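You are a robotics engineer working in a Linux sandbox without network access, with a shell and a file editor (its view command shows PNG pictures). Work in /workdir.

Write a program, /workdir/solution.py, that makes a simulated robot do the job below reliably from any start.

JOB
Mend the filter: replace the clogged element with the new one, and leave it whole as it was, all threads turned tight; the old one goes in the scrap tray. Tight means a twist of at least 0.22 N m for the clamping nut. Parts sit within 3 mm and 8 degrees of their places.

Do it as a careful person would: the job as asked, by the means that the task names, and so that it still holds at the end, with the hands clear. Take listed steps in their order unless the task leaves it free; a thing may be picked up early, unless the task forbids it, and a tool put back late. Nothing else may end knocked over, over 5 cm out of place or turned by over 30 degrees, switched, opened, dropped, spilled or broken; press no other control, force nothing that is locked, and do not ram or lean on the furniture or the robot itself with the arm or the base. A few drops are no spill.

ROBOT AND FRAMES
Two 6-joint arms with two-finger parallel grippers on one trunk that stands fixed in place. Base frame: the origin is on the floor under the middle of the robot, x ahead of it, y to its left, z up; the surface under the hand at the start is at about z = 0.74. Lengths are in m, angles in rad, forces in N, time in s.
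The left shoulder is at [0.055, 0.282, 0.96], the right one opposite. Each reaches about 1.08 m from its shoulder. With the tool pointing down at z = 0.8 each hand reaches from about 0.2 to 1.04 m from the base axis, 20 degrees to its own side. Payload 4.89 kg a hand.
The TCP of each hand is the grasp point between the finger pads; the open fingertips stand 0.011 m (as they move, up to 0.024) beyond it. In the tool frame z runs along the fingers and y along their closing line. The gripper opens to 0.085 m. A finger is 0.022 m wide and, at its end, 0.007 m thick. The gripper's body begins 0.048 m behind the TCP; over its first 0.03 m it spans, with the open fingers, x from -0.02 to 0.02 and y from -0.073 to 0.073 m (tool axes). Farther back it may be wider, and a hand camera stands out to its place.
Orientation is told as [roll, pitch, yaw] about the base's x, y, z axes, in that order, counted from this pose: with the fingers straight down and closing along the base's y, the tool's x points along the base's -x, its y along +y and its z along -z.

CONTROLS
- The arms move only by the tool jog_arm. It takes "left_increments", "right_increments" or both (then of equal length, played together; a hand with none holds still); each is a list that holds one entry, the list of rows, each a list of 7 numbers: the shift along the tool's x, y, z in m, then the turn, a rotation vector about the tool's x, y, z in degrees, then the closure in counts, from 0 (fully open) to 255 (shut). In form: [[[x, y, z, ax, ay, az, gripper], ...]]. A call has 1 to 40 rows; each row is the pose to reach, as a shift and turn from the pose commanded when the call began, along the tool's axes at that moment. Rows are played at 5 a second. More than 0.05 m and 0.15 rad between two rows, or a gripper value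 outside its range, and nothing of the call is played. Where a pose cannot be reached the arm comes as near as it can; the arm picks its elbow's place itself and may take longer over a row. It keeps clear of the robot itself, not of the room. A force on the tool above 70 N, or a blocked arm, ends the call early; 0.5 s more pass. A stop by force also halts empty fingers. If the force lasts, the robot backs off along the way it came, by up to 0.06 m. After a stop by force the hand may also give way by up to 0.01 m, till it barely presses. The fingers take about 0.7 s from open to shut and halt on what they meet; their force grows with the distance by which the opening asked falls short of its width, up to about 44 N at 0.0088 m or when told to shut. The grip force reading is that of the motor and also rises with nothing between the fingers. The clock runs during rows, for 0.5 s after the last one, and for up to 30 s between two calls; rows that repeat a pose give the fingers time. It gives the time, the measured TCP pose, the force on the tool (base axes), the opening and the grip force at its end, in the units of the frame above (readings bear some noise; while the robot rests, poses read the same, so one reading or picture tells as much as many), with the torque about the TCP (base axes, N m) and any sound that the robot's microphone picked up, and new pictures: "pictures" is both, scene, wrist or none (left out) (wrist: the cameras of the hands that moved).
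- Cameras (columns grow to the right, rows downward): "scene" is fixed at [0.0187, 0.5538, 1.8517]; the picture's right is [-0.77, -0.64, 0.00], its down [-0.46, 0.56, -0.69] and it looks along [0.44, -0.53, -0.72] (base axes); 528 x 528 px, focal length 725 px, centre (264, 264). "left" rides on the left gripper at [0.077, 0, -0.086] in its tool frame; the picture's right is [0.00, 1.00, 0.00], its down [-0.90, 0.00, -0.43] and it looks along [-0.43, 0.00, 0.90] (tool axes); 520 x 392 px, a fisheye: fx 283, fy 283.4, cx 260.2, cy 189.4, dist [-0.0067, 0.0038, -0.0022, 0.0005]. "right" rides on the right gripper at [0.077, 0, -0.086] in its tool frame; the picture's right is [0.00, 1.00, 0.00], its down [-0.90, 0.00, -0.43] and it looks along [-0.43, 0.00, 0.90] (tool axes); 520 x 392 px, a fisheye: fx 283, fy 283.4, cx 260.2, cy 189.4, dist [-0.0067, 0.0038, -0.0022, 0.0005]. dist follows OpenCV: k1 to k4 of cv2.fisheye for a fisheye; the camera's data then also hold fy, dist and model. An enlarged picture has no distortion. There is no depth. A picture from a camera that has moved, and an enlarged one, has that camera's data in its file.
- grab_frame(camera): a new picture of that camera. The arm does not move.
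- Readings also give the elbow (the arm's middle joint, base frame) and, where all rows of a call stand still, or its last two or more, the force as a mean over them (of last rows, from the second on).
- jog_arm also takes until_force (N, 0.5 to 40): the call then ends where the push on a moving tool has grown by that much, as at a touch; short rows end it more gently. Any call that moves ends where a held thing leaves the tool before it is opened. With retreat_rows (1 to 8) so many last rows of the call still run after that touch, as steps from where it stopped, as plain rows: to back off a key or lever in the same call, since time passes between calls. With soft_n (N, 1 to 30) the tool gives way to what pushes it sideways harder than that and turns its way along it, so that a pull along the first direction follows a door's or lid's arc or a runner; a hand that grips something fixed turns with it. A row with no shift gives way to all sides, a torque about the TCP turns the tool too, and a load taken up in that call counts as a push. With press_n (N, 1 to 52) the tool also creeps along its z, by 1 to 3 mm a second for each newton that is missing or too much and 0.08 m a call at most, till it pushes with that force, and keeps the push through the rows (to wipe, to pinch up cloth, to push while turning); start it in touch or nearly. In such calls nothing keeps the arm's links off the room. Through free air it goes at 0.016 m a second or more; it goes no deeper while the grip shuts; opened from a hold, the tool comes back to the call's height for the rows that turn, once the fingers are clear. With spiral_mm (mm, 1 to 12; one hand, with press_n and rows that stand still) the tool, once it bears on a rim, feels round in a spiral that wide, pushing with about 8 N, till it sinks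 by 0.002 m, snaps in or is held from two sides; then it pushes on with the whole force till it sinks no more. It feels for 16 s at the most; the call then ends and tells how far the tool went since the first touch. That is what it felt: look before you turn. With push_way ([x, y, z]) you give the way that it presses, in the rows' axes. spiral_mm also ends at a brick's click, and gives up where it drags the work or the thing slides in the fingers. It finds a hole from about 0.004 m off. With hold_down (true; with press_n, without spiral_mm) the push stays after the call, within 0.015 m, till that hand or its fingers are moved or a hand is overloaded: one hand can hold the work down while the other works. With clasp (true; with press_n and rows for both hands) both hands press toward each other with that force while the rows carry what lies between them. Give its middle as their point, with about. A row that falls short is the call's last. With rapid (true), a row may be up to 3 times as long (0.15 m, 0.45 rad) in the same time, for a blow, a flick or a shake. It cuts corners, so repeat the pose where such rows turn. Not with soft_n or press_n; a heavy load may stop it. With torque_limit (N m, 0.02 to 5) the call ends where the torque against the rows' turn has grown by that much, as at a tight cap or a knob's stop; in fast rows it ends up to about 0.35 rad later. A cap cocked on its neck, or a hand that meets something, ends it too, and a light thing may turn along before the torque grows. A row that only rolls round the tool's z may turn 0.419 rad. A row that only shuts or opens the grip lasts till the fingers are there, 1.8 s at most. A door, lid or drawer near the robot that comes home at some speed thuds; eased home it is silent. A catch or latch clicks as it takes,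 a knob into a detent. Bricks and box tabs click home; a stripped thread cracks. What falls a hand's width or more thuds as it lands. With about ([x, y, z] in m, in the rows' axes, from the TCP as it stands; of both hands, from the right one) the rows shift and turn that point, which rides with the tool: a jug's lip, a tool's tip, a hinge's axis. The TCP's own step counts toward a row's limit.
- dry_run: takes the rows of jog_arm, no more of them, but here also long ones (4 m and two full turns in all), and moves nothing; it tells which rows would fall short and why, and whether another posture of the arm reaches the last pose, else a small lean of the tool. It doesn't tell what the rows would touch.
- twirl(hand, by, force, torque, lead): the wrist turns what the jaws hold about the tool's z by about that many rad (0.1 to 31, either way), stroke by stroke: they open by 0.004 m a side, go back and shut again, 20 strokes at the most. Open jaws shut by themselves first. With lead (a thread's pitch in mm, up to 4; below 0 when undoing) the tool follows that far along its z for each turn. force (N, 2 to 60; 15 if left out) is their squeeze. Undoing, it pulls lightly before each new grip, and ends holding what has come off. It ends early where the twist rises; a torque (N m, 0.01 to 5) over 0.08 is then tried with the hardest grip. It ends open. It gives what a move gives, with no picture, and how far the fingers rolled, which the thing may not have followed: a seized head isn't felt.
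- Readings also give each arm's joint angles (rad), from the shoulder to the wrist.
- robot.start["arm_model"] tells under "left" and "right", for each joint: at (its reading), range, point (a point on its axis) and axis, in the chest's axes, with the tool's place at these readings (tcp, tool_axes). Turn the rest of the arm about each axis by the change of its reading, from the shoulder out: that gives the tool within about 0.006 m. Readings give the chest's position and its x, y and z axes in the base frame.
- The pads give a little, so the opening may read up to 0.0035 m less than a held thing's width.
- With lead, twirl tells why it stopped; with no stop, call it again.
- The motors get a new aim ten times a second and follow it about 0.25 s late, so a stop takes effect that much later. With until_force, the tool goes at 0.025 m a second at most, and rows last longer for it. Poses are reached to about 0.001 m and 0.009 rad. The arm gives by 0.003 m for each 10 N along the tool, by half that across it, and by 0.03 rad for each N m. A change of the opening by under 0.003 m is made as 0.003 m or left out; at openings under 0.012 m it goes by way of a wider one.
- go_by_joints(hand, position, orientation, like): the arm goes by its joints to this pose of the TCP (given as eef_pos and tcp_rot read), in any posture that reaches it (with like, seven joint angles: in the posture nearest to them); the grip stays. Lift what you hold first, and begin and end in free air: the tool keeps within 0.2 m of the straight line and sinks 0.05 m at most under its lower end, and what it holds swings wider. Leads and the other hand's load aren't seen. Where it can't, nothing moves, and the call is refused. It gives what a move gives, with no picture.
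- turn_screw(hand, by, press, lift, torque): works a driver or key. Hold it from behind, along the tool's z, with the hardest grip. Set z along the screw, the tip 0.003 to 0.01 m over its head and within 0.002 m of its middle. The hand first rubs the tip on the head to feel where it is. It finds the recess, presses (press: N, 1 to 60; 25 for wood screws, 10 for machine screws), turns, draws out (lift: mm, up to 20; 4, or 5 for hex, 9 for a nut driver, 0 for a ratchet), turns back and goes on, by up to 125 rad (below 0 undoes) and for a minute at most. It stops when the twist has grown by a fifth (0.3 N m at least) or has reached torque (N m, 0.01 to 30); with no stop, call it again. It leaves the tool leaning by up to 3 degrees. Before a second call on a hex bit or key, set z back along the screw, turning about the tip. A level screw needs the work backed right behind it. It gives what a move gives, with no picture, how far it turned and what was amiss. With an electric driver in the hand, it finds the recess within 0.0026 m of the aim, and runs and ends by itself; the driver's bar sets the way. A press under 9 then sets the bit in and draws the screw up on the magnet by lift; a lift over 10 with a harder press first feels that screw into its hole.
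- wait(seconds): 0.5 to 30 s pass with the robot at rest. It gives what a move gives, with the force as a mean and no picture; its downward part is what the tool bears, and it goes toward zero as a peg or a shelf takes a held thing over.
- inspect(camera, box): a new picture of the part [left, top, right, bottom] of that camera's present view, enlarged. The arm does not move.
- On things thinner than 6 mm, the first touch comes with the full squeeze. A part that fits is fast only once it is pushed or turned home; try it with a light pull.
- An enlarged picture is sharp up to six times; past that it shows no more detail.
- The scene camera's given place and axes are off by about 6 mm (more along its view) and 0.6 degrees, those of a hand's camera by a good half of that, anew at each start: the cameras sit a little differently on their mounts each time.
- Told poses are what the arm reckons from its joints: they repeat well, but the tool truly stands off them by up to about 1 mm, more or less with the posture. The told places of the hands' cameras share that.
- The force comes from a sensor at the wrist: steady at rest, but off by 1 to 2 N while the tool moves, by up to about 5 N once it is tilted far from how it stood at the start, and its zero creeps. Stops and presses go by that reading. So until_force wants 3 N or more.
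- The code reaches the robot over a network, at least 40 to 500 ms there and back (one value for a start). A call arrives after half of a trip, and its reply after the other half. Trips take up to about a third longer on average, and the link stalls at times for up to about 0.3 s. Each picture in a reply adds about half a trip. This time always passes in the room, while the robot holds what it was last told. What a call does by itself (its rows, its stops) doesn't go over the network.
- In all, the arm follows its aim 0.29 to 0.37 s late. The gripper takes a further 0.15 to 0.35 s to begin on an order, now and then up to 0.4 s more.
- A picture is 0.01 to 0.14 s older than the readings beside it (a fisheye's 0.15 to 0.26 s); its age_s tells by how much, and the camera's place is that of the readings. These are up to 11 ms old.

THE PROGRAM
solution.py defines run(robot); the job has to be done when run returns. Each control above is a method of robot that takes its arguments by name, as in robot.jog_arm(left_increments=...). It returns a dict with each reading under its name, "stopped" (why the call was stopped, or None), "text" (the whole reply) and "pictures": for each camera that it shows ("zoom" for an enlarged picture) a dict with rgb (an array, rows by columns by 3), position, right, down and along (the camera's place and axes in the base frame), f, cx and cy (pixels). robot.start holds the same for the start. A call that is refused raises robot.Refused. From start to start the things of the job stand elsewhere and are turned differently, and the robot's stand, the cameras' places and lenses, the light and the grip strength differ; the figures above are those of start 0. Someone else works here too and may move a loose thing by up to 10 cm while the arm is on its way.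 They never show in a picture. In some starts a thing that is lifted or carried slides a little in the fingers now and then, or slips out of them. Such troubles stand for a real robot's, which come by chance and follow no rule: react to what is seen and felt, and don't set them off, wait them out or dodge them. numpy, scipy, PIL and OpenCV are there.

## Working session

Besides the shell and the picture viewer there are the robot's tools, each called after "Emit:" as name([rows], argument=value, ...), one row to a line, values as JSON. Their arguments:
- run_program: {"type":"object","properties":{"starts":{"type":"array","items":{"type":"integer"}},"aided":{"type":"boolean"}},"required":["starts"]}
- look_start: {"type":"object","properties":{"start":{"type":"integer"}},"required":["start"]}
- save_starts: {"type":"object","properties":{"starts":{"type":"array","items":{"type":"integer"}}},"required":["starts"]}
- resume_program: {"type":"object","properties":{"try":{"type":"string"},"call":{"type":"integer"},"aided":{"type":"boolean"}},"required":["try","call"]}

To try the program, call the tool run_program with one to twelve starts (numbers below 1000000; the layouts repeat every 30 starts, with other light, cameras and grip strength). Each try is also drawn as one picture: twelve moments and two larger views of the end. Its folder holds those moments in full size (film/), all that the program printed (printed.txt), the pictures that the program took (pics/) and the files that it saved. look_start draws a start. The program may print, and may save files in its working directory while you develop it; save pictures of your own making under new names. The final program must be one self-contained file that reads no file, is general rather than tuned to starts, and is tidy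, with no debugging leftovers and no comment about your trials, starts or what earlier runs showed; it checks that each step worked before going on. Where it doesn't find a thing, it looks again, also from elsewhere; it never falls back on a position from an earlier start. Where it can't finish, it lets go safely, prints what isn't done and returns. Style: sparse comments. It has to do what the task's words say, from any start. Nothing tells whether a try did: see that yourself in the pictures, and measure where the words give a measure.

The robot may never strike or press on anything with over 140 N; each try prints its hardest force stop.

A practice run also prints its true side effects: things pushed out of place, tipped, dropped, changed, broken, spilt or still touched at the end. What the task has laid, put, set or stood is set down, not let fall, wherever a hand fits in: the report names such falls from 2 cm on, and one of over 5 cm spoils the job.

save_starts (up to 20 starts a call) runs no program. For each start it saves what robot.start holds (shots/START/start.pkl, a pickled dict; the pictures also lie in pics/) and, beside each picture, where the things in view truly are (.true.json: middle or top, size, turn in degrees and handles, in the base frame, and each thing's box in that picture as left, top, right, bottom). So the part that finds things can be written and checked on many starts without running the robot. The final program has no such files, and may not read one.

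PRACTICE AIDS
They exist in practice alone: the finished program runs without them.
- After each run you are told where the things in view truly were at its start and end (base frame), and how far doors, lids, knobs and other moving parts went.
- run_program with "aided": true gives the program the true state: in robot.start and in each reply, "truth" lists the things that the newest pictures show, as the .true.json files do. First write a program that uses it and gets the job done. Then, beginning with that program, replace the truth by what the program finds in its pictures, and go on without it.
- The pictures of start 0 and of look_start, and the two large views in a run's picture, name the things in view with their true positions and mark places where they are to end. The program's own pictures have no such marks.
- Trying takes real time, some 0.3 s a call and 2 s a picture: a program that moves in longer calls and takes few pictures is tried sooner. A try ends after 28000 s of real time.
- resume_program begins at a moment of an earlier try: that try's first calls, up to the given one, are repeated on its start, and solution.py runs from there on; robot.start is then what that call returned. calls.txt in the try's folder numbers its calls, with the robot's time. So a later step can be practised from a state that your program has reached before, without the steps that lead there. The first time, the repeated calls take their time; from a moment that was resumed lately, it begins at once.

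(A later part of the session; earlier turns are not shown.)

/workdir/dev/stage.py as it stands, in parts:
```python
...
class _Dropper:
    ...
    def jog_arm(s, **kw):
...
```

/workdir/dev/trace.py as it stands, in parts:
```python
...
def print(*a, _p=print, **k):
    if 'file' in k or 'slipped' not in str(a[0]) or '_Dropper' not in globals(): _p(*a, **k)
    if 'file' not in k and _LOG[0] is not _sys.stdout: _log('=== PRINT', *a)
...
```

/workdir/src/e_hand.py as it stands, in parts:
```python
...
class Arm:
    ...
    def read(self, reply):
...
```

View /workdir/runs/041_start269/film.png

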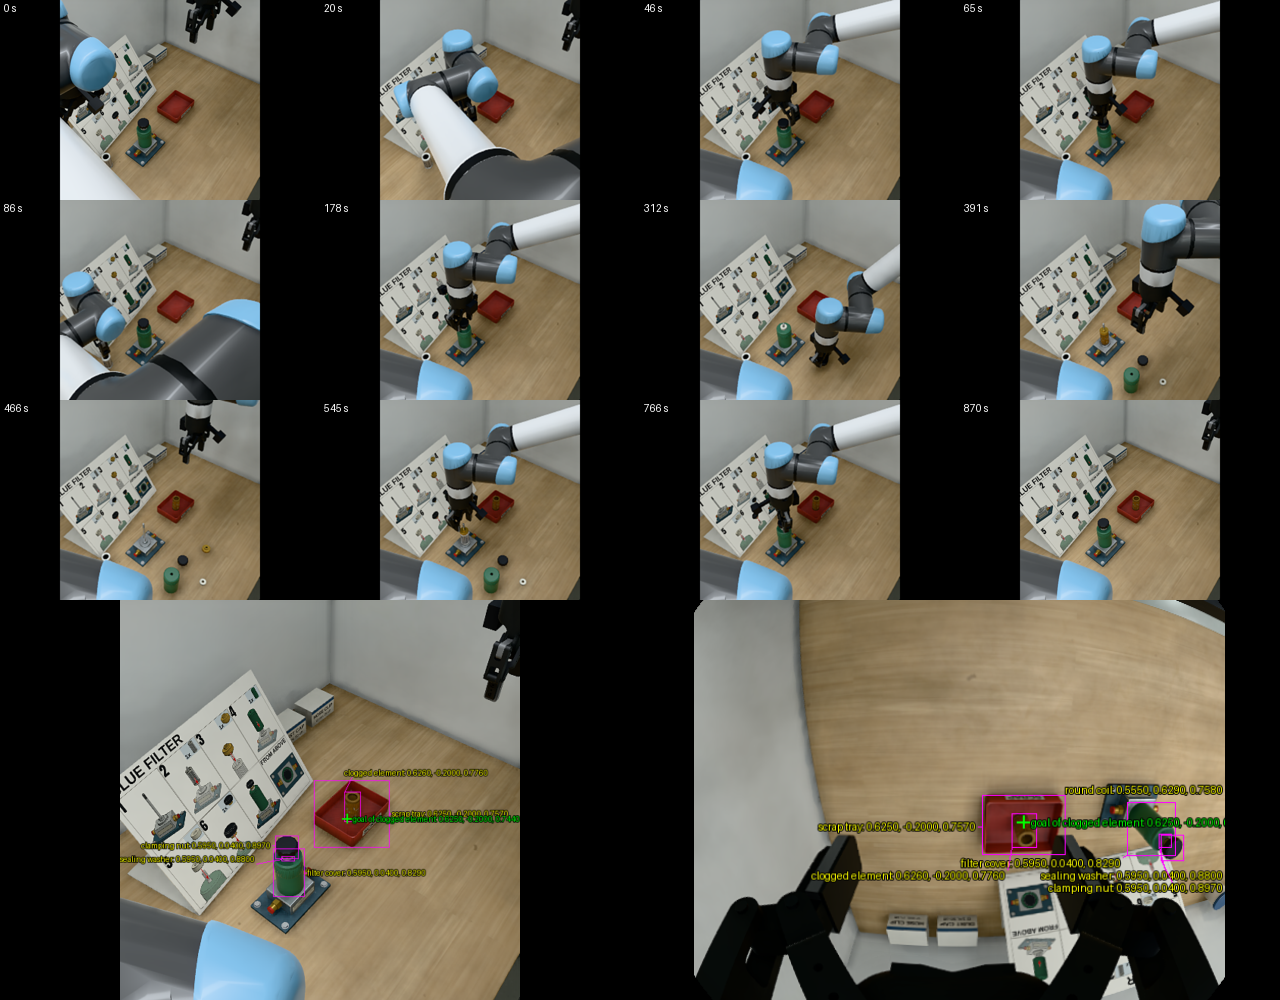

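View /workdir/runs/041_start262/film.png

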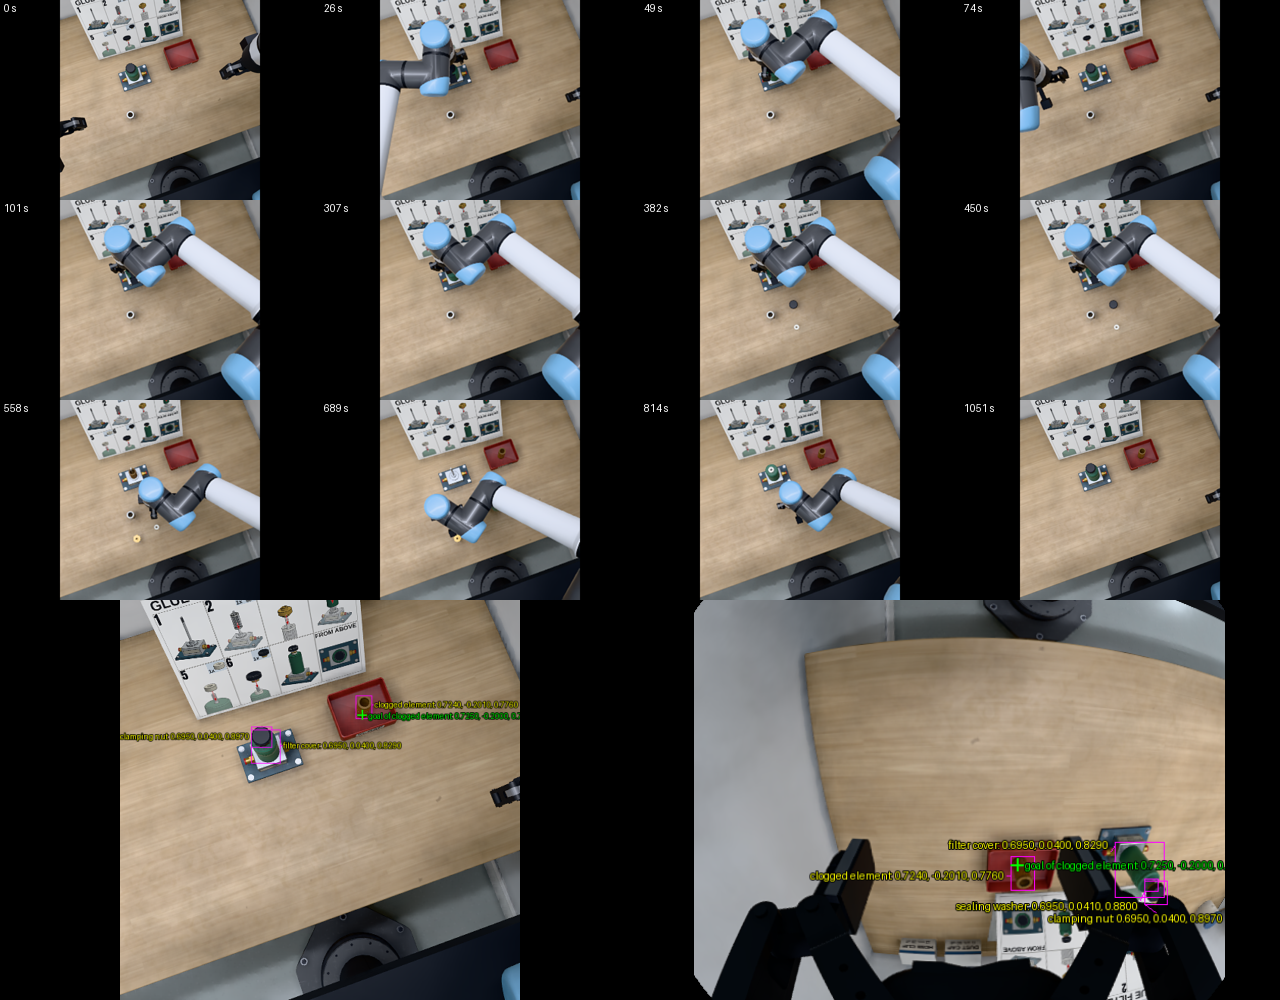

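View /workdir/runs/041_start263/film.png

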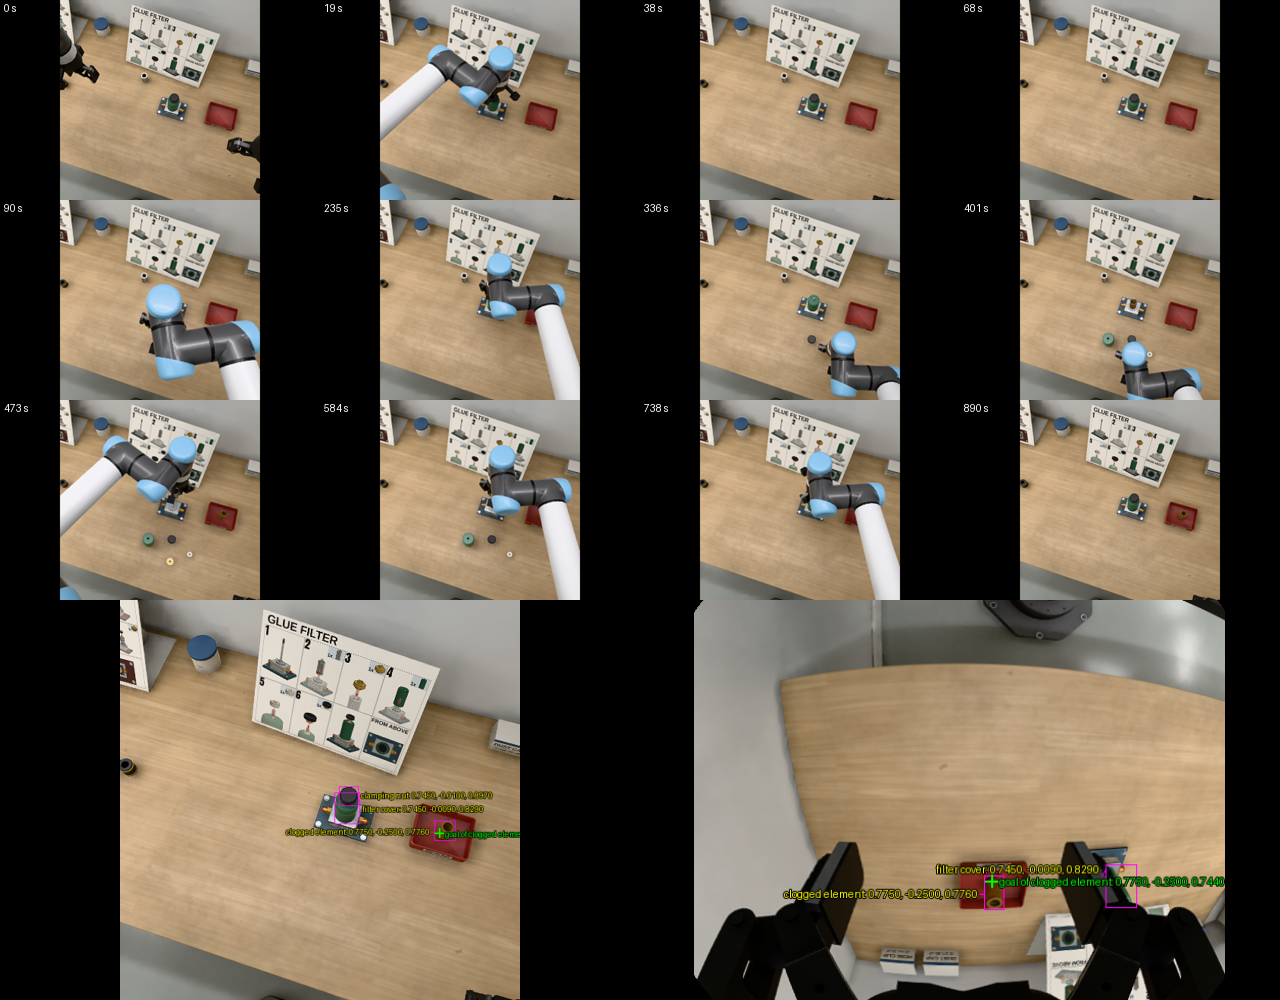

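```bash
cd /workdir && cp solution.py /tmp/final_solution.py && cat > solution.py <<'E'
import numpy as np
def run(robot):
    s=robot.start
    print(s['text'][:200].replace('\n',' | '))
    def show(tag,r):
        print(tag,'tq',np.round(r['right_wrist_torque'],3),'yaw',round(r['right_tcp_rot'][2],3),'w',r['right_width'],r['stopped'])
    show('at the end of tightening',s)
    show('wait',robot.wait(seconds=1))
    for k in range(10):
        r=robot.jog_arm(right_increments=[[[0,0,0,0,0,-1.5,255],[0,0,0,0,0,-3,255],[0,0,0,0,0,-3,255],[0,0,0,0,0,-3,255]]],pictures='none')
        show(f'back {3*(k+1)}',r)
    for k in range(12):
        r=robot.jog_arm(right_increments=[[[0,0,0,0,0,-3,255],[0,0,0,0,0,-6,255],[0,0,0,0,0,-6,255],[0,0,0,0,0,-6,255]]],pictures='none')
        show(f'back {30+6*(k+1)}',r)
E
```

```text
(no output)
```

Emit:
resume_program(try="041_start269", call=266, aided=false)

```text
start 269: the program ran to its end; ended at 884 s after 23 calls; force stops 0; side effects: gf knob is still touched; picture: runs/042_start269/film.png
truly, at the start (base frame, m): new element middle [0.655, 0.182, 0.772], turned -55.0 degrees; filter cover middle [0.595, 0.04, 0.829], turned -90.0 degrees; sealing washer middle [0.595, 0.04, 0.88], turned -90.0 degrees; clamping nut middle [0.595, 0.04, 0.897], turned -90.0 degrees; scrap tray top [0.625, -0.2, 0.744], turned -90.0 degrees; leaflet middle [0.828, -0.011, 0.873], turned -82.0 degrees; scrap tray middle [0.625, -0.2, 0.757], turned -90.0 degrees
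truly, at the end (base frame, m): new element middle [0.595, 0.039, 0.82], turned -55.0 degrees; filter cover middle [0.595, 0.04, 0.829], turned -82.0 degrees; sealing washer middle [0.595, 0.04, 0.88], turned -89.0 degrees; clamping nut middle [0.595, 0.04, 0.898], turned 152.0 degrees; clogged element middle [0.626, -0.2, 0.776], turned -94.0 degrees; scrap tray top [0.625, -0.2, 0.744], turned -90.0 degrees; leaflet middle [0.828, -0.011, 0.873], turned -82.0 degrees; scrap tray middle [0.625, -0.2, 0.757], turned -90.0 degrees; round coil middle [0.555, 0.629, 0.758], turned -90.0 degrees
time: 844.5 | left_eef_pos: [0.4199, 0.4197, 1.1188] | left_tcp_rot: [0.0, -0.004, 0.0] | left_wrist_force: [-0.1, -0.2, 0.3] | left_wrist_torque: [0.01, 0.01, 0.01] | left_width: 0.0517 | left_finger_force: 0.1 | 
at the end of tightening tq [ 0.04 -0.08  0.7 ] yaw -0.063 w 0.0372 None
wait tq [-0.53  0.04  0.29] yaw -0.077 w 0.0372 None
back 3 tq [-0.24 -0.08 -0.33] yaw -0.042 w 0.0372 None
back 6 tq [ 0.55 -0.02 -0.29] yaw 0.011 w 0.0372 None
back 9 tq [ 0.57  0.09 -0.27] yaw 0.063 w 0.0372 None
back 12 tq [-0.07 -0.12 -0.24] yaw 0.119 w 0.0372 None
back 15 tq [ 0.57  0.11 -0.2 ] yaw 0.178 w 0.0372 None
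back 18 tq [ 0.41  0.05 -0.21] yaw 0.225 w 0.0372 None
back 21 tq [ 0.47  0.15 -0.22] yaw 0.278 w 0.0372 None
back 24 tq [ 0.   -0.09 -0.07] yaw 0.332 w 0.0372 None
back 27 tq [-0.35 -0.23 -0.01] yaw 0.383 w 0.0372 None
back 30 tq [ 0.21  0.19 -0.09] yaw 0.442 w 0.0372 None
back 36 tq [ 0.08  0.12 -0.07] yaw 0.542 w 0.0372 None
back 42 tq [ 0.04 -0.02 -0.02] yaw 0.651 w 0.0372 None
back 48 tq [ 0.06  0.   -0.04] yaw 0.756 w 0.0372 None
back 54 tq [ 0.03 -0.04 -0.05] yaw 0.859 w 0.0372 None
back 60 tq [ 0.09 -0.04 -0.03] yaw 0.96 w 0.0372 None
back 66 tq [-0.02  0.06 -0.04] yaw 1.068 w 0.0372 None
back 72 tq [-0.01  0.03 -0.05] yaw 1.173 w 0.0372 None
back 78 tq [ 0.01  0.04 -0.06] yaw 1.276 w 0.0372 None
back 84 tq [-0.01  0.05 -0.05] yaw 1.384 w 0.0372 None
back 90 tq [ 0.    0.16 -0.03] yaw 1.487 w 0.0372 None
back 96 tq [-0.03  0.02 -0.05] yaw 1.595 w 0.0372 None
back 102 tq [ 0.   -0.03 -0.06] yaw 1.693 w 0.0372 None
```

```bash
cd /workdir && cp /tmp/final_solution.py solution.py && md5sum solution.py runs/041_start271/solution.py runs/040_start248/solution.py && python3 -c "import ast;ast.parse(open('solution.py').read());print('parses')" && cat runs/04[01]_*/printed.txt | sort | uniq -c
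```

```text
740eb348449f72334d45fa240069c632  solution.py
740eb348449f72334d45fa240069c632  runs/041_start271/solution.py
740eb348449f72334d45fa240069c632  runs/040_start248/solution.py
parses
     24 The filter is mended.
      1 Trying again: the cover slipped out of the fingers.
      1 Trying again: the retainer is gone from its place.
      3 Trying again: the retainer slipped out of the fingers.
```

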